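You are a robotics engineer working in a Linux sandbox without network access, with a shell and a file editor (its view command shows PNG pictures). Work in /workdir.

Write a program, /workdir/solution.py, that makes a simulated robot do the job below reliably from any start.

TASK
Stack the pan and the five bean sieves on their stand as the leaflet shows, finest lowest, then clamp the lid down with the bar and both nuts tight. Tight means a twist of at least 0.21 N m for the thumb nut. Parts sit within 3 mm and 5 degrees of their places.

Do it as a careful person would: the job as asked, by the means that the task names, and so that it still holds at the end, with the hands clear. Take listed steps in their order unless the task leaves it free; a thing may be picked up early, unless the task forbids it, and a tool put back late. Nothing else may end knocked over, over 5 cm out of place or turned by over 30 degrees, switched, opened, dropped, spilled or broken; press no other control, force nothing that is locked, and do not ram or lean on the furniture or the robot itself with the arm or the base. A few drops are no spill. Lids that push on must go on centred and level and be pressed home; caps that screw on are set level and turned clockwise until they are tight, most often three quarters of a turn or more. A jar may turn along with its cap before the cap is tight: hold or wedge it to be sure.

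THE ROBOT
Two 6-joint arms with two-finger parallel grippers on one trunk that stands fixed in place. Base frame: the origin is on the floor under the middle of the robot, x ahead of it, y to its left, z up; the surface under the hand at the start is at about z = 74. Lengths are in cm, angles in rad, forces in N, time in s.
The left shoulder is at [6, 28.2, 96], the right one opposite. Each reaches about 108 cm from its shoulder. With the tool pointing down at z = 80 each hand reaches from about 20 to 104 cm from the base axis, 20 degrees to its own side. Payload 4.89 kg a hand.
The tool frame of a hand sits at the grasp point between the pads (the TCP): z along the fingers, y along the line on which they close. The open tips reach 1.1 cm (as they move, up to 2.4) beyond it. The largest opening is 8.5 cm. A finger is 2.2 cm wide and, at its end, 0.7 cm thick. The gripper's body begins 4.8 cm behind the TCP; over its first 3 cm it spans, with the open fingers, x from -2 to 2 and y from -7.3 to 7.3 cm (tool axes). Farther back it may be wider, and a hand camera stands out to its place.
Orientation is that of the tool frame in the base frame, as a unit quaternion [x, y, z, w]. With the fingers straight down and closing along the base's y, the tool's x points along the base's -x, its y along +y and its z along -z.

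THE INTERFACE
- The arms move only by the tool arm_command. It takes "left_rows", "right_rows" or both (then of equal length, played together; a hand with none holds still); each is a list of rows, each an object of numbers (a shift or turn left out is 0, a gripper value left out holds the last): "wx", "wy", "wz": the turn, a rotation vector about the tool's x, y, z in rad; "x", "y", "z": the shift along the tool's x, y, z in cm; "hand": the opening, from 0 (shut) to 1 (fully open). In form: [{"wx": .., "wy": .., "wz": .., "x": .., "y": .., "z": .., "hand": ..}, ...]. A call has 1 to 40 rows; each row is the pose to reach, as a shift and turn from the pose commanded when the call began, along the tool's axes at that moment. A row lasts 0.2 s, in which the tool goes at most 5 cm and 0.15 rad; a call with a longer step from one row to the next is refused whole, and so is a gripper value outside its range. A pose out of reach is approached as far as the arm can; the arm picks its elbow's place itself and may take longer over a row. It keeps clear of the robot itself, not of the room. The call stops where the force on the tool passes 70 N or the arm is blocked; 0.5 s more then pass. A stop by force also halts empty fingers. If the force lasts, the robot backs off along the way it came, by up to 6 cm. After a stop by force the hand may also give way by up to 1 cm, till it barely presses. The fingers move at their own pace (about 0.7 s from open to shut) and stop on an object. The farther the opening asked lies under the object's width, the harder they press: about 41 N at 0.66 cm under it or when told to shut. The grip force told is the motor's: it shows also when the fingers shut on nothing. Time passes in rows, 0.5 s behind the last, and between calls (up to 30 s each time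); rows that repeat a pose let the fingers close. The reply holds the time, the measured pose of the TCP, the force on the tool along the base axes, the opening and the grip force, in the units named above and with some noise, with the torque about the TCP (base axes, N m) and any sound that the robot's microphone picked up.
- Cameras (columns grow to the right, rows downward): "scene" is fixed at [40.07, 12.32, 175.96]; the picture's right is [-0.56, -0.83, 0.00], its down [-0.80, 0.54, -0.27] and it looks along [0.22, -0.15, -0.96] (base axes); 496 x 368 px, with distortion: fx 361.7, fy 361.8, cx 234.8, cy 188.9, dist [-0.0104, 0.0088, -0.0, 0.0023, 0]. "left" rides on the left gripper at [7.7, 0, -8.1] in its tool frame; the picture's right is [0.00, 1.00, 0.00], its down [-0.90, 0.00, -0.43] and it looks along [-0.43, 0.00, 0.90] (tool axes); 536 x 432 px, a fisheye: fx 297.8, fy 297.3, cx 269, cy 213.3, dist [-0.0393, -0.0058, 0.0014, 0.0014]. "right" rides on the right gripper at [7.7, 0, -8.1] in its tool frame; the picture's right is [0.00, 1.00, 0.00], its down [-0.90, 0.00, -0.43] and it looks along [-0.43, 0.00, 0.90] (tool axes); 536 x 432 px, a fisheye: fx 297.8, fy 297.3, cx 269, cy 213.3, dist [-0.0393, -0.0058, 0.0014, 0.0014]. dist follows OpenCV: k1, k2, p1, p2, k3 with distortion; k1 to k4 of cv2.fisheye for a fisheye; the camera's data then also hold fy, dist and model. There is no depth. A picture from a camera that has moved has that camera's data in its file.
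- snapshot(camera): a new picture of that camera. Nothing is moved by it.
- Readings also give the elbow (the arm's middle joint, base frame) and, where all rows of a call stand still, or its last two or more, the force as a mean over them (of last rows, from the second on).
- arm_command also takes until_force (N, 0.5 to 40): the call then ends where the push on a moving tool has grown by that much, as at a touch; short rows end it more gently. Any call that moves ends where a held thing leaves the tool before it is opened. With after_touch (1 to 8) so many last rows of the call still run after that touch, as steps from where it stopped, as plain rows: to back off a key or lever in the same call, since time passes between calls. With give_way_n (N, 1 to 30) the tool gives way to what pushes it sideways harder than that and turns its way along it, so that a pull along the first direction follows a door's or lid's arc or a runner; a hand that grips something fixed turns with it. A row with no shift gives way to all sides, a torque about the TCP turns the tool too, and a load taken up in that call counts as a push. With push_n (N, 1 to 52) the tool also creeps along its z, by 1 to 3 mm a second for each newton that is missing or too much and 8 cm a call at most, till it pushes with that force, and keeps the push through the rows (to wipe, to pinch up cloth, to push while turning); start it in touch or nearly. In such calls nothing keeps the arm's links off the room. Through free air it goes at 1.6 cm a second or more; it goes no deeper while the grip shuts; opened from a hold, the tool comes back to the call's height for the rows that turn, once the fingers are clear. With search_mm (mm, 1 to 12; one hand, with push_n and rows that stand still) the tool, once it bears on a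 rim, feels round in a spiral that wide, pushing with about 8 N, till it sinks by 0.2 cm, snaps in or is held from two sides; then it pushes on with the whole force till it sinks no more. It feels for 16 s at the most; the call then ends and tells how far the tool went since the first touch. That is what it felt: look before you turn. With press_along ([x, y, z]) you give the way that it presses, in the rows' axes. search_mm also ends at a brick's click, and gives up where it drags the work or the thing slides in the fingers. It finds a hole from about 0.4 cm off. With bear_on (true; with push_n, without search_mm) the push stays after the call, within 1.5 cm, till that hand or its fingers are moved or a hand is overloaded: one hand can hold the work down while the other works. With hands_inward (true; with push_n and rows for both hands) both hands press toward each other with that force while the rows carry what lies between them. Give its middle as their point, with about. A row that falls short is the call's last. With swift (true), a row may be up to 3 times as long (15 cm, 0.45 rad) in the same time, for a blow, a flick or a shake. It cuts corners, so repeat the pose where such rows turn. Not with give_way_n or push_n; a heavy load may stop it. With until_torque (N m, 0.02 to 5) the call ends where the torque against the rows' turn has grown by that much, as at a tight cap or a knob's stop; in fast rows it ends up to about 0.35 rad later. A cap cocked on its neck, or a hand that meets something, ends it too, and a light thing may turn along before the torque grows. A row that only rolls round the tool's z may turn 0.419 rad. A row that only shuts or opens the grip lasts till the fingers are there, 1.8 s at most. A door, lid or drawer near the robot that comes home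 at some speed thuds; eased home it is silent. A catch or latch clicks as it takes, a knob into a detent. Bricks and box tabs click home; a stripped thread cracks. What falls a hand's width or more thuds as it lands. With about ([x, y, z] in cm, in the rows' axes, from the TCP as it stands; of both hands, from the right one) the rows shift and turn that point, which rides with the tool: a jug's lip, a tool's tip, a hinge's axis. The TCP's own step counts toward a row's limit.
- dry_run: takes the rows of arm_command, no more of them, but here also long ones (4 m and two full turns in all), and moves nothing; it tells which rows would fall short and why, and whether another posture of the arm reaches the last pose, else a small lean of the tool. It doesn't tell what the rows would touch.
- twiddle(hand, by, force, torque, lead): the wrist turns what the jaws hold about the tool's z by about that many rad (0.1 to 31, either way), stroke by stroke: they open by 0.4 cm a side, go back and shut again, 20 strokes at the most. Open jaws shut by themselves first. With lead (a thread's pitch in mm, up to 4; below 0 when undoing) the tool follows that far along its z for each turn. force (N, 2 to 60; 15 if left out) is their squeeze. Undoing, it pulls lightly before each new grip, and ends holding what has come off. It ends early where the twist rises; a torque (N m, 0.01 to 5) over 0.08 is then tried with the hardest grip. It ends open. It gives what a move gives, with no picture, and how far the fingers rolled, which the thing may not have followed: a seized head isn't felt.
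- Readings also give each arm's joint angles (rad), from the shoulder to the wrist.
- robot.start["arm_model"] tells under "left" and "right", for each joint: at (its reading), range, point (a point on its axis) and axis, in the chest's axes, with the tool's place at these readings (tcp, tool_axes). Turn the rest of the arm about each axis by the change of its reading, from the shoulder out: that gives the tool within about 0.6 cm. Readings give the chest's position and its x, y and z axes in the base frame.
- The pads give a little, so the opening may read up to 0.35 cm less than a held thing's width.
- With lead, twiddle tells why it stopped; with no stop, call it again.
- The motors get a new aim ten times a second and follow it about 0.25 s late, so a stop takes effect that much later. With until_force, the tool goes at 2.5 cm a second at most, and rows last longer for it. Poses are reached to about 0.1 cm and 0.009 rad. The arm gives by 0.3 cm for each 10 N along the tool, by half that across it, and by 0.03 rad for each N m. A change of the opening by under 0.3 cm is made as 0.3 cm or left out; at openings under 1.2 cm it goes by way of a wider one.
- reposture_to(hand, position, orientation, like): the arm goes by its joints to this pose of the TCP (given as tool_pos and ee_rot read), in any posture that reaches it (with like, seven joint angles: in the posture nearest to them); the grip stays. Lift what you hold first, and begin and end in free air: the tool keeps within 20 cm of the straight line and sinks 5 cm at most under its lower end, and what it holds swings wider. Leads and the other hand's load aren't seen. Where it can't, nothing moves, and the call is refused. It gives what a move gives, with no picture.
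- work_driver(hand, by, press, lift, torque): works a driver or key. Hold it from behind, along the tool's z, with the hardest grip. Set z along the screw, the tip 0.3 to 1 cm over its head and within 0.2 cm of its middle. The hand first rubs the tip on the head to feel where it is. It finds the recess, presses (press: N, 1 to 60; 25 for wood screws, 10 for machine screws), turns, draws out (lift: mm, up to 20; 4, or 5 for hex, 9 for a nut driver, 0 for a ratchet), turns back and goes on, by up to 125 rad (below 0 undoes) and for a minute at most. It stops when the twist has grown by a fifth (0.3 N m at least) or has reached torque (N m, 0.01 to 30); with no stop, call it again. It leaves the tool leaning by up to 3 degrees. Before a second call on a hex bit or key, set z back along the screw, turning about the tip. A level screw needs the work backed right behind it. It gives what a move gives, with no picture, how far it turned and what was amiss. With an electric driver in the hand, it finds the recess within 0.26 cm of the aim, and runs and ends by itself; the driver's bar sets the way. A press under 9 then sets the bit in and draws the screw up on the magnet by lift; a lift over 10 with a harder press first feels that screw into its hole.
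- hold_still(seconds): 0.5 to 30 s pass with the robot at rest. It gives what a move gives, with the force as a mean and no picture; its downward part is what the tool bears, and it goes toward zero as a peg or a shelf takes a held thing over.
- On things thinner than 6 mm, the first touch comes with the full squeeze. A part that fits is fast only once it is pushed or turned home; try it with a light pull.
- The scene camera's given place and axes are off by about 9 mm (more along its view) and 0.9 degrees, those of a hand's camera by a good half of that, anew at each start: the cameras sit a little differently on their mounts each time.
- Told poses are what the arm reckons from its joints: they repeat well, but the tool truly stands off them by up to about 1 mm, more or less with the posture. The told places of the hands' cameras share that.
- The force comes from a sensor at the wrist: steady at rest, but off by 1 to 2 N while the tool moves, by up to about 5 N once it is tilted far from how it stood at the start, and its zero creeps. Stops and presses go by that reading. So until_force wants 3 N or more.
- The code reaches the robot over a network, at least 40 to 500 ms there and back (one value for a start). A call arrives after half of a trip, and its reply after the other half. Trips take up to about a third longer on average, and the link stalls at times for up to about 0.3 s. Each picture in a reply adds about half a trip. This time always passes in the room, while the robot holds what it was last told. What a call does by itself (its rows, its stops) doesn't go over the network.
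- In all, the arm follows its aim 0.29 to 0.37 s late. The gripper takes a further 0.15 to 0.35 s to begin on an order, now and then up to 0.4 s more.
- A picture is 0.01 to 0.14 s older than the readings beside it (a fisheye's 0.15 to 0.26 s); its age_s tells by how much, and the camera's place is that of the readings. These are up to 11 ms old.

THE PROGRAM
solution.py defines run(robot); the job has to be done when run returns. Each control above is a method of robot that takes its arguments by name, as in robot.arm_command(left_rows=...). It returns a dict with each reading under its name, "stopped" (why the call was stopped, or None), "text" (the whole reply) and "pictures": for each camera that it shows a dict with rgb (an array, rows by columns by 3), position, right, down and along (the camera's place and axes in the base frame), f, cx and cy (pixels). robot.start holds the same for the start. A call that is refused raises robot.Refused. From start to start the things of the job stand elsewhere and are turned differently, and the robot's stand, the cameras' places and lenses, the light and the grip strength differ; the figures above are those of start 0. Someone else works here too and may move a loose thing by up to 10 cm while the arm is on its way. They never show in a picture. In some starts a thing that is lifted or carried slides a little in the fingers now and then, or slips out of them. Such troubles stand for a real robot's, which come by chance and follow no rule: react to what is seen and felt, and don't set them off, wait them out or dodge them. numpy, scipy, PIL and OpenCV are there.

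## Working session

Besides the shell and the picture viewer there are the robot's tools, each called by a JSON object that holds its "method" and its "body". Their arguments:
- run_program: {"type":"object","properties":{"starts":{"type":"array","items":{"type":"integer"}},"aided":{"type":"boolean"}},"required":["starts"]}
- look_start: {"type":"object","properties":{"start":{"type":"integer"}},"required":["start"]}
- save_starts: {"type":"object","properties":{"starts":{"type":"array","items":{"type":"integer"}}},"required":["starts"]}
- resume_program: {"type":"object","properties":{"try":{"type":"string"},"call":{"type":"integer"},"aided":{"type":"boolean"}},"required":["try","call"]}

Start 0 reads:
clock: 0.0
left_tool_pos: [59.2, 28.4, 99.64]
left_ee_rot: [0.0, 1.0, 0.0, 0.0]
left_wrist_force: [0.0, 0.0, 0.0]
left_torque: [0.0, 0.0, 0.0]
left_width: 8.51
left_gripper_force: 0.0
left_joint angles: [0.003, 0.157, 0.0, 1.782, 1.941, 1.571, 0.003]
left_elbow: [12.7, 41.29, 138.0]
right_tool_pos: [64.34, -28.25, 107.37]
right_ee_rot: [0.0, 1.0, -0.001, 0.002]
right_wrist_force: [0.0, 0.0, 0.0]
right_torque: [0.0, 0.0, 0.0]
right_width: 8.51
right_gripper_force: 0.1
right_joint angles: [0.007, 0.229, 0.0, 1.492, 1.724, 1.573, 0.007]
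right_elbow: [15.59, -41.22, 137.43]
chest position: [-0.01, 0.0, 96.0]
chest axes: [[1.0, 0.0, 0.0], [0.0, 1.0, 0.0], [0.0, 0.0, 1.0]]
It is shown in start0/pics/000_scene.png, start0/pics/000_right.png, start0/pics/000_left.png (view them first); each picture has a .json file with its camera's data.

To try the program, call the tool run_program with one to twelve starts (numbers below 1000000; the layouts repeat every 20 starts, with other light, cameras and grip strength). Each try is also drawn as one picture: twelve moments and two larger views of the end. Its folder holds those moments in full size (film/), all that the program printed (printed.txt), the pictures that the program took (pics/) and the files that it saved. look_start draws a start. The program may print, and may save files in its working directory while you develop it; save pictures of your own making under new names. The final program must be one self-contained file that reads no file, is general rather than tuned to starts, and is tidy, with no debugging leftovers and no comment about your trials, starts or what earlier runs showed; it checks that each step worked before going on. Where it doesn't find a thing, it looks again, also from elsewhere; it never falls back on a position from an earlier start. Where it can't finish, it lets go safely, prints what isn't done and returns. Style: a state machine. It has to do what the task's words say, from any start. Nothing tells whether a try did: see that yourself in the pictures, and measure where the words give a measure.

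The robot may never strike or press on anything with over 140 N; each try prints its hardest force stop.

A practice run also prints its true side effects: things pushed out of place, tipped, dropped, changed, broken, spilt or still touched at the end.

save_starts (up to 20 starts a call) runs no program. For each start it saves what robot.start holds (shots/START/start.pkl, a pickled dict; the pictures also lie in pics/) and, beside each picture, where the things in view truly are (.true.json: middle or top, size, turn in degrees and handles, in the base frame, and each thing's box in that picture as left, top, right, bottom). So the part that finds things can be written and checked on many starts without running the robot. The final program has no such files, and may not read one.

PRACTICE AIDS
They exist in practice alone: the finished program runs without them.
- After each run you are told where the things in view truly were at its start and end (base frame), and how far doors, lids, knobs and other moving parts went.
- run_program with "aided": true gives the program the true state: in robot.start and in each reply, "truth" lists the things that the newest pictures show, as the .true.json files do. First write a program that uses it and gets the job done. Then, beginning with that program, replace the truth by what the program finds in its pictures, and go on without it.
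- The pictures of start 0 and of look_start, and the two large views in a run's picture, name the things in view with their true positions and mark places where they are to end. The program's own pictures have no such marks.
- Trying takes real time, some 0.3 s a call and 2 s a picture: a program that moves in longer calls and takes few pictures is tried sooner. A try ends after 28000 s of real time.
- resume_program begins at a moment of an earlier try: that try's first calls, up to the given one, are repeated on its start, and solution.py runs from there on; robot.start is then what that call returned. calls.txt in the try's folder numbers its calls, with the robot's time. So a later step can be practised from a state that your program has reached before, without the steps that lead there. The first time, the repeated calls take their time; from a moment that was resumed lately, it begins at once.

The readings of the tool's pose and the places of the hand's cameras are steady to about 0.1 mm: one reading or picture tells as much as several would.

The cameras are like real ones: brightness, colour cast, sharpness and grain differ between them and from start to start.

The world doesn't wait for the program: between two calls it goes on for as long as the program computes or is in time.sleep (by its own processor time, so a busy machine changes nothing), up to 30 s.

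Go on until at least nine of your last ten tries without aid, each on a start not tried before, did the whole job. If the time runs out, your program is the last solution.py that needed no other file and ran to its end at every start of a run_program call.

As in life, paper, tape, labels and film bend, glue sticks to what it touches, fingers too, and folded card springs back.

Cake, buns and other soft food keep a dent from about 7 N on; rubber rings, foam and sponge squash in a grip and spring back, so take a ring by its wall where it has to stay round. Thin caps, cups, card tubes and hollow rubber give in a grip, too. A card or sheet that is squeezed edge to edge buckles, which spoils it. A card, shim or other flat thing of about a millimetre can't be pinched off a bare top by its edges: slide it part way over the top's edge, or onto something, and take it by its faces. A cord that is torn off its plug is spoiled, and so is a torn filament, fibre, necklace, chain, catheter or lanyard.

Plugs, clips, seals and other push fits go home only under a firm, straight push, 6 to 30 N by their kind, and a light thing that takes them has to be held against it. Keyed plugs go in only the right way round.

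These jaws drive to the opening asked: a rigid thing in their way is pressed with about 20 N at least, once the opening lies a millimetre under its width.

```bash
cd /workdir; ls -laR . | head -50; cat start0/pics/*.json; nproc; free -g; python3 -c "import cv2, scipy, numpy; print(cv2.__version__, scipy.__version__, numpy.__version__)"; pip list 2>/dev/null
```

```text
.:
total 16
drwxr-xr-x  4 agent agent 4096 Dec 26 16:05 .
drwxr-xr-x 22 root  root  4096 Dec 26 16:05 ..
drwxr-xr-x  2 agent agent 4096 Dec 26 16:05 pics
drwxr-xr-x  3 agent agent 4096 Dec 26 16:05 start0

./pics:
total 8
drwxr-xr-x 2 agent agent 4096 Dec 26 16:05 .
drwxr-xr-x 4 agent agent 4096 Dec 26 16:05 ..

./start0:
total 12
drwxr-xr-x 3 agent agent 4096 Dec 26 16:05 .
drwxr-xr-x 4 agent agent 4096 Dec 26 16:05 ..
drwxr-xr-x 2 agent agent 4096 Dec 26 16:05 pics

./start0/pics:
total 976
drwxr-xr-x 2 agent agent   4096 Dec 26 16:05 .
drwxr-xr-x 3 agent agent   4096 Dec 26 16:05 ..
-rw-r--r-- 1 agent agent    269 Jan  1  1970 000_left.json
-rw-r--r-- 1 agent agent 317319 Jan  1  1970 000_left.png
-rw-r--r-- 1 agent agent    272 Jan  1  1970 000_right.json
-rw-r--r-- 1 agent agent 341817 Jan  1  1970 000_right.png
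-rw-r--r-- 1 agent agent    273 Jan  1  1970 000_scene.json
-rw-r--r-- 1 agent agent 312161 Jan  1  1970 000_scene.png
{"position": [51.56, 28.52, 107.82], "right": [-0.001, 1.0, 0.0001], "down": [0.9028, 0.0008, 0.4299], "along": [0.4299, 0.0006, -0.9028], "f": 297.8, "cx": 269.0, "cy": 213.3, "fy": 297.3, "dist": [-0.0393, -0.0058, 0.0014, 0.0014], "model": "fisheye", "age_s": 0.234}{"position": [56.64, -28.3, 115.52], "right": [-0.0004, 1.0, -0.0017], "down": [0.9018, 0.0012, 0.4323], "along": [0.4323, -0.0014, -0.9018], "f": 297.8, "cx": 269.0, "cy": 213.3, "fy": 297.3, "dist": [-0.0393, -0.0058, 0.0014, 0.0014], "model": "fisheye", "age_s": 0.179}{"position": [40.07, 12.32, 175.96], "right": [-0.5598, -0.8286, 0.0], "down": [-0.7987, 0.5396, -0.2663], "along": [0.2206, -0.1491, -0.9639], "f": 361.7, "cx": 234.8, "cy": 188.9, "fy": 361.8, "dist": [-0.0104, 0.0088, -0.0, 0.0023, 0], "model": "radial", "age_s": 0.056}2
               total        used        free      shared  buff/cache   available
Mem:               3           0           3           0           0           3
Swap:              0           0           0
4.12.0 1.16.1 2.3.5
```

View /workdir/start0/pics/000_scene.png

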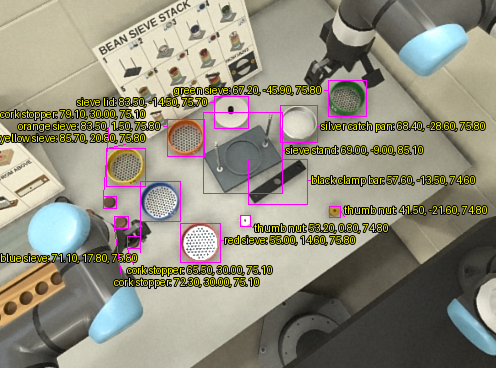

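View /workdir/start0/pics/000_left.png

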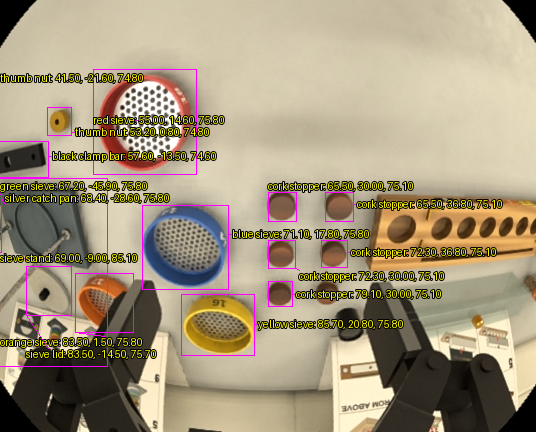

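View /workdir/start0/pics/000_right.png

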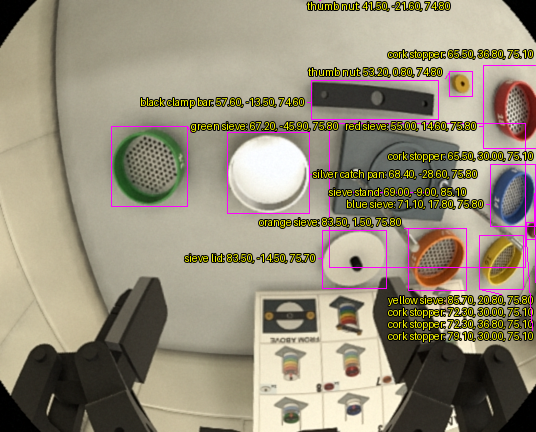

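{"method": "save_starts", "body": {"starts": [0,1,2,3,4,5,6,7,8,9,10,11,12,13,14,15,16,17,18,19]}}

```text
shots/0: start.pkl, pics/000_scene.true.json, pics/000_right.true.json, pics/000_left.true.json
shots/1: start.pkl, pics/000_scene.true.json, pics/000_right.true.json, pics/000_left.true.json
shots/2: start.pkl, pics/000_scene.true.json, pics/000_right.true.json, pics/000_left.true.json
shots/3: start.pkl, pics/000_scene.true.json, pics/000_right.true.json, pics/000_left.true.json
shots/4: start.pkl, pics/000_scene.true.json, pics/000_right.true.json, pics/000_left.true.json
shots/5: start.pkl, pics/000_scene.true.json, pics/000_right.true.json, pics/000_left.true.json
shots/6: start.pkl, pics/000_scene.true.json, pics/000_right.true.json, pics/000_left.true.json
shots/7: start.pkl, pics/000_scene.true.json, pics/000_right.true.json, pics/000_left.true.json
shots/8: start.pkl, pics/000_scene.true.json, pics/000_right.true.json, pics/000_left.true.json
shots/9: start.pkl, pics/000_scene.true.json, pics/000_right.true.json, pics/000_left.true.json
shots/10: start.pkl, pics/000_scene.true.json, pics/000_right.true.json, pics/000_left.true.json
shots/11: start.pkl, pics/000_scene.true.json, pics/000_right.true.json, pics/000_left.true.json
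shots/12: start.pkl, pics/000_scene.true.json, pics/000_right.true.json, pics/000_left.true.json
shots/13: start.pkl, pics/000_scene.true.json, pics/000_right.true.json, pics/000_left.true.json
shots/14: start.pkl, pics/000_scene.true.json, pics/000_right.true.json, pics/000_left.true.json
shots/15: start.pkl, pics/000_scene.true.json, pics/000_right.true.json, pics/000_left.true.json
shots/16: start.pkl, pics/000_scene.true.json, pics/000_right.true.json, pics/000_left.true.json
shots/17: start.pkl, pics/000_scene.true.json, pics/000_right.true.json, pics/000_left.true.json
shots/18: start.pkl, pics/000_scene.true.json, pics/000_right.true.json, pics/000_left.true.json
shots/19: start.pkl, pics/000_scene.true.json, pics/000_right.true.json, pics/000_left.true.json
```

```bash
cd /workdir; ls -la shots/0 shots/0/pics; cat shots/0/pics/000_scene.true.json; echo; python3 -c "
import pickle
s=pickle.load(open('shots/0/start.pkl','rb'))
for k,v in s.items():
    if k=='pictures':
        for c,p in v.items():
            print(c,{kk:(vv if kk!='rgb' else vv.shape) for kk,vv in p.items()})
    else: print(k,':',v)
"
```

```text
shots/0:
total 1912
drwxr-xr-x  3 agent agent    4096 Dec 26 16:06 .
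drwxr-xr-x 22 agent agent    4096 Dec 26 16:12 ..
drwxr-xr-x  2 agent agent    4096 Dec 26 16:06 pics
-rw-r--r--  1 agent agent 1941837 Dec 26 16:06 start.pkl

shots/0/pics:
total 936
drwxr-xr-x 2 agent agent   4096 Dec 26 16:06 .
drwxr-xr-x 3 agent agent   4096 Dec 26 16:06 ..
-rw-r--r-- 1 agent agent    269 Jan  1  1970 000_left.json
-rw-r--r-- 1 agent agent 301761 Jan  1  1970 000_left.png
-rw-r--r-- 1 agent agent   2626 Jan  1  1970 000_left.true.json
-rw-r--r-- 1 agent agent    272 Jan  1  1970 000_right.json
-rw-r--r-- 1 agent agent 321940 Jan  1  1970 000_right.png
-rw-r--r-- 1 agent agent   2633 Jan  1  1970 000_right.true.json
-rw-r--r-- 1 agent agent    273 Jan  1  1970 000_scene.json
-rw-r--r-- 1 agent agent 297392 Jan  1  1970 000_scene.png
-rw-r--r-- 1 agent agent   2578 Jan  1  1970 000_scene.true.json
{"time_s": 0.0, "things": [{"name": "sieve stand", "centre": [69.0, -9.0, 85.1], "size": [19.6, 13.2, 22.3], "yaw": -94.0, "tilt": 0, "foot_top_z": [74.0, 96.3], "box": [203, 112, 282, 193]}, {"name": "silver catch pan", "centre": [68.4, -28.6, 75.8], "size": [10.7, 10.7, 3.6], "yaw": -66.0, "tilt": 0, "foot_top_z": [74.0, 77.6], "box": [280, 105, 317, 142]}, {"name": "blue sieve", "centre": [71.1, 17.8, 75.8], "size": [10.7, 10.7, 3.6], "yaw": -76.0, "tilt": 0, "foot_top_z": [74.0, 77.6], "box": [140, 181, 180, 221]}, {"name": "green sieve", "centre": [67.2, -45.9, 75.8], "size": [10.7, 10.7, 3.6], "yaw": 7.0, "tilt": 0, "foot_top_z": [74.0, 77.6], "box": [328, 80, 366, 116]}, {"name": "yellow sieve", "centre": [85.7, 20.8, 75.8], "size": [10.7, 10.7, 3.6], "yaw": 83.0, "tilt": 0, "foot_top_z": [74.0, 77.6], "box": [106, 148, 145, 186]}, {"name": "orange sieve", "centre": [83.5, 1.5, 75.8], "size": [10.7, 10.7, 3.6], "yaw": -90.0, "tilt": 0, "foot_top_z": [74.0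, 77.6], "box": [167, 119, 204, 156]}, {"name": "red sieve", "centre": [55.0, 14.6, 75.8], "size": [10.7, 10.7, 3.6], "yaw": 119.0, "tilt": 0, "foot_top_z": [74.0, 77.6], "box": [180, 223, 220, 262]}, {"name": "sieve lid", "centre": [83.5, -14.5, 75.7], "size": [10.7, 10.7, 3.5], "yaw": 90.0, "tilt": 0, "foot_top_z": [74.0, 77.5], "box": [214, 96, 248, 128]}, {"name": "black clamp bar", "centre": [57.6, -13.5, 74.6], "size": [18.4, 3.4, 1.2], "yaw": -89.0, "tilt": 0, "foot_top_z": [74.0, 75.2], "box": [248, 159, 307, 204]}, {"name": "thumb nut", "centre": [53.2, 0.8, 74.8], "size": [3.0, 3.0, 1.6], "yaw": -151.0, "tilt": 0, "foot_top_z": [74.0, 75.6], "box": [240, 215, 250, 226]}, {"name": "thumb nut", "centre": [41.5, -21.6, 74.8], "size": [3.0, 3.0, 1.6], "yaw": 88.0, "tilt": 0, "foot_top_z": [74.0, 75.6], "box": [329, 206, 340, 217]}, {"name": "cork stopper", "centre": [65.5, 30.0, 75.1], "size": [3.3, 3.3, 2.3], "yaw": 90.0, "tilt": 0, "foot_top_z": [74.0, 76.3], "box": [127, 236, 140, 248]}, {"name": "cork stopper", "centre": [65.5, 36.8, 75.1], "size": [3.3, 3.3, 2.3], "yaw": 90.0, "tilt": 0, "foot_top_z": [74.0, 76.3]}, {"name": "cork stopper", "centre": [72.3, 30.0, 75.1], "size": [3.3, 3.3, 2.3], "yaw": 90.0, "tilt": 0, "foot_top_z": [74.0, 76.3], "box": [114, 216, 128, 228]}, {"name": "cork stopper", "centre": [72.3, 36.8, 75.1], "size": [3.3, 3.3, 2.3], "yaw": 90.0, "tilt": 0, "foot_top_z": [74.0, 76.3]}, {"name": "cork stopper", "centre": [79.1, 30.0, 75.1], "size": [3.3, 3.3, 2.3], "yaw": 90.0, "tilt": 0, "foot_top_z": [74.0, 76.3], "box": [103, 196, 116, 208]}]}
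stopped : None
text : clock: 0.0
left_tool_pos: [59.2, 28.4, 99.64]
left_ee_rot: [0.0, 1.0, 0.0, 0.0]
left_wrist_force: [0.0, 0.0, 0.0]
left_torque: [0.0, 0.0, 0.0]
left_width: 8.51
left_gripper_force: 0.0
left_joint angles: [0.003, 0.157, 0.0, 1.782, 1.941, 1.571, 0.003]
left_elbow: [12.7, 41.29, 138.0]
right_tool_pos: [64.34, -28.25, 107.37]
right_ee_rot: [0.0, 1.0, -0.001, 0.002]
right_wrist_force: [0.0, 0.0, 0.0]
right_torque: [0.0, 0.0, 0.0]
right_width: 8.51
right_gripper_force: 0.1
right_joint angles: [0.007, 0.229, 0.0, 1.492, 1.724, 1.573, 0.007]
right_elbow: [15.59, -41.22, 137.43]
chest position: [-0.01, 0.0, 96.0]
chest axes: [[1.0, 0.0, 0.0], [0.0, 1.0, 0.0], [0.0, 0.0, 1.0]]
clock : 0.0
left_tool_pos : [59.2, 28.4, 99.64]
left_ee_rot : [0.0, 1.0, 0.0, 0.0]
left_wrist_force : [0.0, 0.0, 0.0]
left_torque : [0.0, 0.0, 0.0]
left_width : 8.51
left_gripper_force : 0.0
left_joint angles : [0.003, 0.157, 0.0, 1.782, 1.941, 1.571, 0.003]
left_elbow : [12.7, 41.29, 138.0]
right_tool_pos : [64.34, -28.25, 107.37]
right_ee_rot : [0.0, 1.0, -0.001, 0.002]
right_wrist_force : [0.0, 0.0, 0.0]
right_torque : [0.0, 0.0, 0.0]
right_width : 8.51
right_gripper_force : 0.1
right_joint angles : [0.007, 0.229, 0.0, 1.492, 1.724, 1.573, 0.007]
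right_elbow : [15.59, -41.22, 137.43]
chest position : [-0.01, 0.0, 96.0]
chest axes : [[1.0, 0.0, 0.0], [0.0, 1.0, 0.0], [0.0, 0.0, 1.0]]
scene {'position': array([ 40.07,  12.32, 175.96]), 'right': array([-0.5598, -0.8286,  0.    ]), 'down': array([-0.7987,  0.5396, -0.2663]), 'along': array([ 0.2206, -0.1491, -0.9639]), 'f': 361.7, 'cx': 234.8, 'cy': 188.9, 'fy': 361.8, 'dist': array([-0.0104,  0.0088, -0.    ,  0.0023,  0.    ]), 'model': 'radial', 'age_s': 0.056, 'rgb': (368, 496, 3)}
right {'position': array([ 56.64, -28.3 , 115.52]), 'right': array([-4.0e-04,  1.0e+00, -1.7e-03]), 'down': array([0.9018, 0.0012, 0.4323]), 'along': array([ 0.4323, -0.0014, -0.9018]), 'f': 297.8, 'cx': 269.0, 'cy': 213.3, 'fy': 297.3, 'dist': array([-0.0393, -0.0058,  0.0014,  0.0014]), 'model': 'fisheye', 'age_s': 0.179, 'rgb': (432, 536, 3)}
left {'position': array([ 51.56,  28.52, 107.82]), 'right': array([-1.e-03,  1.e+00,  1.e-04]), 'down': array([9.028e-01, 8.000e-04, 4.299e-01]), 'along': array([ 4.299e-01,  6.000e-04, -9.028e-01]), 'f': 297.8, 'cx': 269.0, 'cy': 213.3, 'fy': 297.3, 'dist': array([-0.0393, -0.0058,  0.0014,  0.0014]), 'model': 'fisheye', 'age_s': 0.234, 'rgb': (432, 536, 3)}
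arm_model : {'left': {'at': [0.00349, 0.15795, 0.0, 1.78216, 1.94063, 1.57062, 0.00367], 'range': [[-2.96706, 2.96706], [-1.65806, 1.95477], [0.0, 0.0], [0.03491, 2.86234], [-1.15192, 4.76475], [-2.96706, 2.96706], [-3.05433, 3.05433]], 'point': [[6.0, 42.0, 0.0], [5.95, 28.2, 0.0], [5.95, 28.2, 0.0], [12.68, 41.28, 41.97], [49.24, 41.15, 27.82], [49.19, 28.45, 27.82], [59.2, 28.41, 17.83]], 'axis': [[0.0, 0.0, -1.0], [0.0035, 1.0, 0.0], [0.0, 0.0, 0.0], [0.0035, 1.0, 0.0], [-0.0035, -1.0, 0.0], [1.0, -0.0035, 0.0006], [-0.0006, 0.0002, 1.0]], 'slides': [False, False, False, False, False, False, False], 'tcp': [59.21, 28.41, 3.63], 'tool_axes': [[-1.0, -0.0003, -0.0006], [-0.0003, 1.0, -0.0002], [0.0006, -0.0002, -1.0]]}, 'right': {'at': [0.00663, 0.22811, 0.0, 1.49261, 1.72369, 1.57254, 0.00681], 'range': [[-2.96706, 2.96706], [-1.65806, 1.95477], [0.0, 0.0], [0.03491, 2.86234], [-1.15192, 4.76475], [-2.96706, 2.96706], [-3.05433, 3.05433]], 'point': [[6.0, -42.0, 0.0], [5.91, -28.2, 0.0], [5.91, -28.2, 0.0], [15.61, -41.24, 41.4], [54.37, -40.98, 35.54], [54.28, -28.28, 35.54], [64.31, -28.23, 25.57]], 'axis': [[0.0, 0.0, 1.0], [-0.0066, 1.0, 0.0], [0.0, 0.0, 0.0], [-0.0066, 1.0, 0.0], [0.0066, -1.0, 0.0], [-1.0, -0.0066, -0.0028], [0.0029, -0.0017, -1.0]], 'slides': [False, False, False, False, False, False, False], 'tcp': [64.35, -28.26, 11.36], 'tool_axes': [[-1.0, 0.0001, -0.0029], [0.0001, 1.0, -0.0017], [0.0029, -0.0017, -1.0]]}}
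```

```bash
cd /workdir; mkdir -p v; cat > mont.py <<'E'
import sys,cv2,numpy as np
def mont(files,out,cols,scale=1.0,crop=None,labels=None):
    ims=[]
    for i,f in enumerate(files):
        im=cv2.imread(f) if isinstance(f,str) else f
        if crop: im=im[crop[1]:crop[3],crop[0]:crop[2]]
        im=cv2.resize(im,None,fx=scale,fy=scale,interpolation=cv2.INTER_CUBIC if scale>1 else cv2.INTER_AREA)
        if labels: cv2.putText(im,str(labels[i]),(4,16),0,0.5,(0,0,255),2)
        ims.append(im)
    h=max(i.shape[0] for i in ims); w=max(i.shape[1] for i in ims)
    rows=(len(ims)+cols-1)//cols
    M=np.zeros((rows*h,cols*w,3),np.uint8)
    for k,im in enumerate(ims):
        M[k//cols*h:k//cols*h+im.shape[0],k%cols*w:k%cols*w+im.shape[1]]=im
    cv2.imwrite(out,M)
E
python3 -c "
from mont import *
mont([f'shots/{i}/pics/000_scene.png' for i in range(0,9)],'v/a.png',3,labels=range(9))
mont([f'shots/{i}/pics/000_scene.png' for i in range(9,20)],'v/b.png',4,labels=range(9,20))
mont(['shots/0/pics/000_scene.png'],'v/c.png',1,scale=3)
"
python3 - <<'E'
import json,pickle
for i in range(20):
    th={}
    s=pickle.load(open(f'/workdir/shots/{i}/start.pkl','rb'))
    print('---',i,s['left_tool_pos'],s['right_tool_pos'],s['chest position'],s['pictures']['scene']['position'], s['pictures']['scene']['f'])
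    seen=set()
    out=[]
    for c in ['scene','left','right']:
        for t in json.load(open(f'/workdir/shots/{i}/pics/000_{c}.true.json'))['things']:
            k=(t['name'],tuple(t['centre']))
            if k in seen: continue
            seen.add(k)
            out.append(f"{t['name']} {t['centre'][0]:.0f},{t['centre'][1]:.0f}"+(f" y{t['yaw']:.0f} {t['size']} {t['foot_top_z']}" if 'stand' in t['name'] or 'bar' in t['name'] or 'pan' in t['name'] else ''))
    print('; '.join(out))
E
```

```text
--- 0 [59.2, 28.4, 99.64] [64.34, -28.25, 107.37] [-0.01, 0.0, 96.0] [ 40.07  12.32 175.96] 361.7
sieve stand 69,-9 y-94 [19.6, 13.2, 22.3] [74.0, 96.3]; silver catch pan 68,-29 y-66 [10.7, 10.7, 3.6] [74.0, 77.6]; blue sieve 71,18; green sieve 67,-46; yellow sieve 86,21; orange sieve 84,2; red sieve 55,15; sieve lid 84,-14; black clamp bar 58,-14 y-89 [18.4, 3.4, 1.2] [74.0, 75.2]; thumb nut 53,1; thumb nut 42,-22; cork stopper 66,30; cork stopper 66,37; cork stopper 72,30; cork stopper 72,37; cork stopper 79,30
--- 1 [60.22, 18.2, 102.42] [63.31, -36.16, 109.38] [-0.01, 0.02, 96.0] [ 43.43  64.91 135.76] 501.0
sieve stand 68,-10 y-91 [19.6, 13.2, 22.3] [74.0, 96.3]; silver catch pan 52,-31 y-18 [10.7, 10.7, 3.6] [74.0, 77.6]; blue sieve 61,19; green sieve 71,-33; yellow sieve 80,19; orange sieve 82,2; red sieve 55,5; sieve lid 82,-14; black clamp bar 58,-12 y-90 [18.4, 3.4, 1.2] [74.0, 75.2]; thumb nut 46,-13; thumb nut 86,-32; cork stopper 66,30; cork stopper 72,30; cork stopper 66,37; cork stopper 72,37; cork stopper 79,30
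--- 2 [59.15, 31.34, 108.39] [64.8, -26.2, 106.66] [0.0, 0.0, 95.98] [  6.07  41.81 166.16] 499.3
sieve stand 62,-3 y-90 [19.6, 13.2, 22.3] [74.0, 96.3]; silver catch pan 74,-23 y-91 [10.7, 10.7, 3.6] [74.0, 77.6]; blue sieve 63,21; green sieve 79,-41; yellow sieve 80,24; orange sieve 78,10; red sieve 40,10; sieve lid 77,-7; black clamp bar 43,-17 y-117 [18.4, 3.4, 1.2] [74.0, 75.2]; thumb nut 59,-22; thumb nut 52,-30; cork stopper 60,35; cork stopper 67,35; cork stopper 60,42; cork stopper 67,42; cork stopper 74,35
--- 3 [70.1, 31.19, 99.44] [51.97, -21.1, 100.95] [-0.01, 0.01, 96.01] [ 20.21  31.36 163.66] 487.3
sieve stand 65,-6 y-88 [19.6, 13.2, 22.3] [74.0, 96.3]; silver catch pan 78,-24 y90 [10.7, 10.7, 3.6] [74.0, 77.6]; blue sieve 63,25; green sieve 60,-39; yellow sieve 78,20; orange sieve 78,6; red sieve 59,11; sieve lid 78,-10; black clamp bar 48,-6 y-53 [18.4, 3.4, 1.2] [74.0, 75.2]; thumb nut 60,-22; thumb nut 65,-29; cork stopper 67,35; cork stopper 74,35; cork stopper 60,35; cork stopper 67,42; cork stopper 74,42
--- 4 [61.4, 35.26, 103.76] [65.39, -23.38, 99.36] [-0.01, -0.01, 96.0] [ 22.6   13.77 184.95] 374.4
sieve stand 63,-0 y-97 [19.6, 13.2, 22.3] [74.0, 96.3]; silver catch pan 70,-24 y98 [10.7, 10.7, 3.6] [74.0, 77.6]; blue sieve 64,24; green sieve 73,-41; yellow sieve 77,24; orange sieve 78,6; red sieve 38,11; sieve lid 78,-10; black clamp bar 42,-10 y90 [18.4, 3.4, 1.2] [74.0, 75.2]; thumb nut 54,-31; thumb nut 60,-21; cork stopper 60,35; cork stopper 67,35; cork stopper 60,42; cork stopper 67,42; cork stopper 74,35
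--- 5 [58.02, 17.55, 103.99] [64.56, -27.16, 101.6] [-0.01, -0.01, 96.0] [ 42.05   4.61 180.72] 399.4
sieve stand 70,-10 y-90 [19.6, 13.2, 22.3] [74.0, 96.3]; silver catch pan 79,-29 y99 [10.7, 10.7, 3.6] [74.0, 77.6]; blue sieve 68,18; green sieve 73,-46; yellow sieve 85,21; orange sieve 84,2; red sieve 61,6; sieve lid 84,-14; black clamp bar 51,-9 y-147 [18.4, 3.4, 1.2] [74.0, 75.2]; thumb nut 55,-33; thumb nut 62,-28; cork stopper 66,30; cork stopper 72,30; cork stopper 66,37; cork stopper 72,37; cork stopper 79,30
--- 6 [56.71, 21.29, 102.92] [52.84, -18.78, 105.38] [0.0, -0.0, 95.99] [ 20.35  88.89 159.49] 508.1
sieve stand 70,-5 y-90 [19.6, 13.2, 22.3] [74.0, 96.3]; silver catch pan 83,-23 y93 [10.7, 10.7, 3.6] [74.0, 77.6]; blue sieve 65,25; green sieve 70,-31; yellow sieve 79,23; orange sieve 83,8; red sieve 64,12; sieve lid 84,-10; black clamp bar 49,-3 y-13 [18.4, 3.4, 1.2] [74.0, 75.2]; thumb nut 60,-31; thumb nut 60,-39; cork stopper 66,35; cork stopper 72,35; cork stopper 66,42; cork stopper 72,42; cork stopper 79,35
--- 7 [55.71, 6.18, 102.23] [61.93, -44.67, 104.71] [0.01, -0.0, 95.99] [  3.    17.94 162.42] 414.3
sieve stand 58,-21 y-88 [19.6, 13.2, 22.3] [74.0, 96.3]; silver catch pan 69,-46 y55 [10.7, 10.7, 3.6] [74.0, 77.6]; blue sieve 59,4; green sieve 49,-56; yellow sieve 74,9; orange sieve 72,-7; red sieve 34,-5; sieve lid 72,-22; black clamp bar 48,-22 y-90 [18.4, 3.4, 1.2] [74.0, 75.2]; thumb nut 48,-7; thumb nut 46,-37; cork stopper 56,20; cork stopper 62,20; cork stopper 69,20; cork stopper 56,27; cork stopper 62,27
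--- 8 [54.92, 11.07, 104.77] [51.57, -35.74, 99.57] [0.01, 0.01, 96.0] [ 32.32  -2.9  182.49] 388.3
sieve stand 65,-20 y-90 [19.6, 13.2, 22.3] [74.0, 96.3]; silver catch pan 77,-41 y90 [10.7, 10.7, 3.6] [74.0, 77.6]; blue sieve 64,4; green sieve 72,-57; yellow sieve 80,10; orange sieve 78,-8; red sieve 45,-5; sieve lid 78,-24; black clamp bar 45,-27 y-22 [18.4, 3.4, 1.2] [74.0, 75.2]; thumb nut 46,-42; thumb nut 65,-41; cork stopper 60,20; cork stopper 67,20; cork stopper 60,27; cork stopper 67,27; cork stopper 74,20
--- 9 [60.31, 27.38, 101.24] [57.97, -25.17, 106.29] [0.01, 0.0, 96.0] [  1.17  49.19 135.31] 475.9
sieve stand 70,-5 y-90 [19.6, 13.2, 22.3] [74.0, 96.3]; silver catch pan 82,-23 y90 [10.7, 10.7, 3.6] [74.0, 77.6]; blue sieve 46,13; green sieve 72,-38; yellow sieve 77,22; orange sieve 84,6; red sieve 62,13; sieve lid 84,-10; black clamp bar 51,-6 y89 [18.4, 3.4, 1.2] [74.0, 75.2]; thumb nut 71,-19; thumb nut 58,-7; cork stopper 66,35; cork stopper 72,35; cork stopper 66,42; cork stopper 72,42; cork stopper 79,35
--- 10 [66.66, 15.98, 101.49] [56.53, -28.91, 100.31] [0.01, 0.02, 96.0] [ 19.57  -8.44 175.27] 388.6
sieve stand 61,-11 y0 [19.6, 13.2, 22.3] [74.0, 96.3]; silver catch pan 73,-40 y91 [10.7, 10.7, 3.6] [74.0, 77.6]; blue sieve 64,7; green sieve 56,-43; yellow sieve 84,14; orange sieve 78,-0; red sieve 42,7; sieve lid 78,-18; black clamp bar 56,-27 y179 [18.4, 3.4, 1.2] [74.0, 75.2]; thumb nut 44,-6; thumb nut 43,-14; cork stopper 67,25; cork stopper 60,25; cork stopper 74,25; cork stopper 67,32; cork stopper 60,32
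--- 11 [55.98, 2.59, 106.87] [50.45, -44.25, 99.29] [0.01, 0.02, 95.98] [ 28.53  49.09 143.81] 508.1
sieve stand 57,-22 y-99 [19.6, 13.2, 22.3] [74.0, 96.3]; silver catch pan 72,-41 y81 [10.7, 10.7, 3.6] [74.0, 77.6]; blue sieve 57,9; green sieve 59,-47; yellow sieve 71,5; orange sieve 73,-10; red sieve 48,-4; sieve lid 73,-24; black clamp bar 37,-26 y-39 [18.4, 3.4, 1.2] [74.0, 75.2]; thumb nut 37,-37; thumb nut 65,-58; cork stopper 56,20; cork stopper 62,20; cork stopper 69,20; cork stopper 56,27; cork stopper 62,27
--- 12 [67.95, 34.28, 99.56] [61.84, -26.07, 105.27] [0.01, -0.02, 95.99] [ 26.84  43.36 164.48] 457.3
sieve stand 46,-21 y169 [19.6, 13.2, 22.3] [74.0, 96.3]; silver catch pan 73,-29 y88 [10.7, 10.7, 3.6] [74.0, 77.6]; blue sieve 56,20; green sieve 53,-44; yellow sieve 77,20; orange sieve 68,3; red sieve 52,6; sieve lid 69,-14; black clamp bar 39,8 y-83 [18.4, 3.4, 1.2] [74.0, 75.2]; thumb nut 64,-30; thumb nut 55,-8; cork stopper 69,37; cork stopper 69,30; cork stopper 62,37; cork stopper 62,30; black loupe 76,41
--- 13 [55.99, 28.23, 98.76] [63.28, -20.07, 106.93] [0.0, 0.02, 96.0] [ 22.74  -1.48 181.91] 425.4
sieve stand 63,-4 y-91 [19.6, 13.2, 22.3] [74.0, 96.3]; silver catch pan 76,-23 y5 [10.7, 10.7, 3.6] [74.0, 77.6]; blue sieve 63,15; green sieve 72,-43; yellow sieve 84,29; orange sieve 77,4; red sieve 45,15; sieve lid 78,-8; black clamp bar 52,-29 y72 [18.4, 3.4, 1.2] [74.0, 75.2]; thumb nut 47,-5; thumb nut 46,6; cork stopper 60,35; cork stopper 67,35; cork stopper 60,42; cork stopper 67,42; cork stopper 74,35
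--- 14 [56.3, 20.6, 101.76] [55.61, -26.86, 98.71] [0.02, -0.02, 96.01] [ 35.25 -11.49 183.92] 363.1
sieve stand 60,-14 y-91 [19.6, 13.2, 22.3] [74.0, 96.3]; silver catch pan 63,-45 y121 [10.7, 10.7, 3.6] [74.0, 77.6]; blue sieve 43,8; green sieve 38,-36; yellow sieve 68,18; orange sieve 72,4; red sieve 37,-12; sieve lid 74,-14; black clamp bar 50,-13 y-90 [18.4, 3.4, 1.2] [74.0, 75.2]; thumb nut 53,-31; thumb nut 59,2; cork stopper 56,30; cork stopper 62,30; cork stopper 69,30; cork stopper 56,37; cork stopper 62,37
--- 15 [67.08, 33.66, 104.81] [67.75, -30.52, 100.22] [0.01, -0.01, 96.01] [  7.76  58.03 139.37] 508.1
sieve stand 75,-3 y92 [19.6, 13.2, 22.3] [74.0, 96.3]; silver catch pan 93,-35 y-75 [10.7, 10.7, 3.6] [74.0, 77.6]; blue sieve 75,18; green sieve 73,-26; yellow sieve 88,20; orange sieve 88,6; red sieve 60,12; sieve lid 88,-10; black clamp bar 56,-7 y72 [18.4, 3.4, 1.2] [74.0, 75.2]; thumb nut 71,-16; thumb nut 63,-33; cork stopper 70,35; cork stopper 70,42; cork stopper 77,35; cork stopper 77,42; cork stopper 84,35
--- 16 [56.44, 18.72, 105.76] [65.34, -45.47, 99.16] [0.0, 0.0, 96.0] [  8.67  72.21 222.55] 508.1
sieve stand 67,-17 y-89 [19.6, 13.2, 22.3] [74.0, 96.3]; silver catch pan 77,-40 y-29 [10.7, 10.7, 3.6] [74.0, 77.6]; blue sieve 74,12; green sieve 57,-42; yellow sieve 93,16; orange sieve 84,-4; red sieve 57,5; sieve lid 83,-19; black clamp bar 52,-22 y121 [18.4, 3.4, 1.2] [74.0, 75.2]; thumb nut 49,-10; thumb nut 61,-53; cork stopper 66,25; cork stopper 66,32; cork stopper 72,25; cork stopper 72,32; cork stopper 79,25
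--- 17 [62.83, 16.33, 101.79] [60.08, -31.13, 100.99] [0.02, 0.0, 95.99] [  4.    97.38 158.8 ] 508.1
sieve stand 59,-12 y-90 [19.6, 13.2, 22.3] [74.0, 96.3]; silver catch pan 81,-40 y86 [10.7, 10.7, 3.6] [74.0, 77.6]; blue sieve 57,20; green sieve 59,-35; yellow sieve 71,15; orange sieve 73,-0; red sieve 33,3; sieve lid 73,-13; black clamp bar 47,-20 y-96 [18.4, 3.4, 1.2] [74.0, 75.2]; thumb nut 54,2; thumb nut 39,-12; cork stopper 62,30; cork stopper 69,30; cork stopper 56,30; cork stopper 62,37; cork stopper 69,37
--- 18 [53.28, 17.46, 105.34] [65.57, -37.37, 108.56] [0.01, -0.02, 96.0] [ 16.56 -10.89 214.55] 508.1
sieve stand 58,-8 y-93 [19.6, 13.2, 22.3] [74.0, 96.3]; silver catch pan 72,-35 y82 [10.7, 10.7, 3.6] [74.0, 77.6]; blue sieve 54,16; green sieve 40,-41; yellow sieve 72,17; orange sieve 73,0; red sieve 36,-4; sieve lid 73,-18; black clamp bar 48,-12 y-90 [18.4, 3.4, 1.2] [74.0, 75.2]; thumb nut 58,-22; thumb nut 41,-20; cork stopper 56,30; cork stopper 62,30; cork stopper 56,37; cork stopper 69,30; cork stopper 62,37
--- 19 [58.73, 36.12, 103.84] [51.41, -22.39, 104.48] [0.01, 0.0, 96.0] [ 10.99  40.66 156.83] 508.1
sieve stand 64,-5 y-90 [19.6, 13.2, 22.3] [74.0, 96.3]; silver catch pan 72,-26 y83 [10.7, 10.7, 3.6] [74.0, 77.6]; blue sieve 51,25; green sieve 57,-44; yellow sieve 72,24; orange sieve 78,6; red sieve 48,11; sieve lid 78,-10; black clamp bar 47,-6 y44 [18.4, 3.4, 1.2] [74.0, 75.2]; thumb nut 53,-19; thumb nut 44,-18; cork stopper 60,35; cork stopper 60,42; cork stopper 67,35; cork stopper 67,42; cork stopper 74,35
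```

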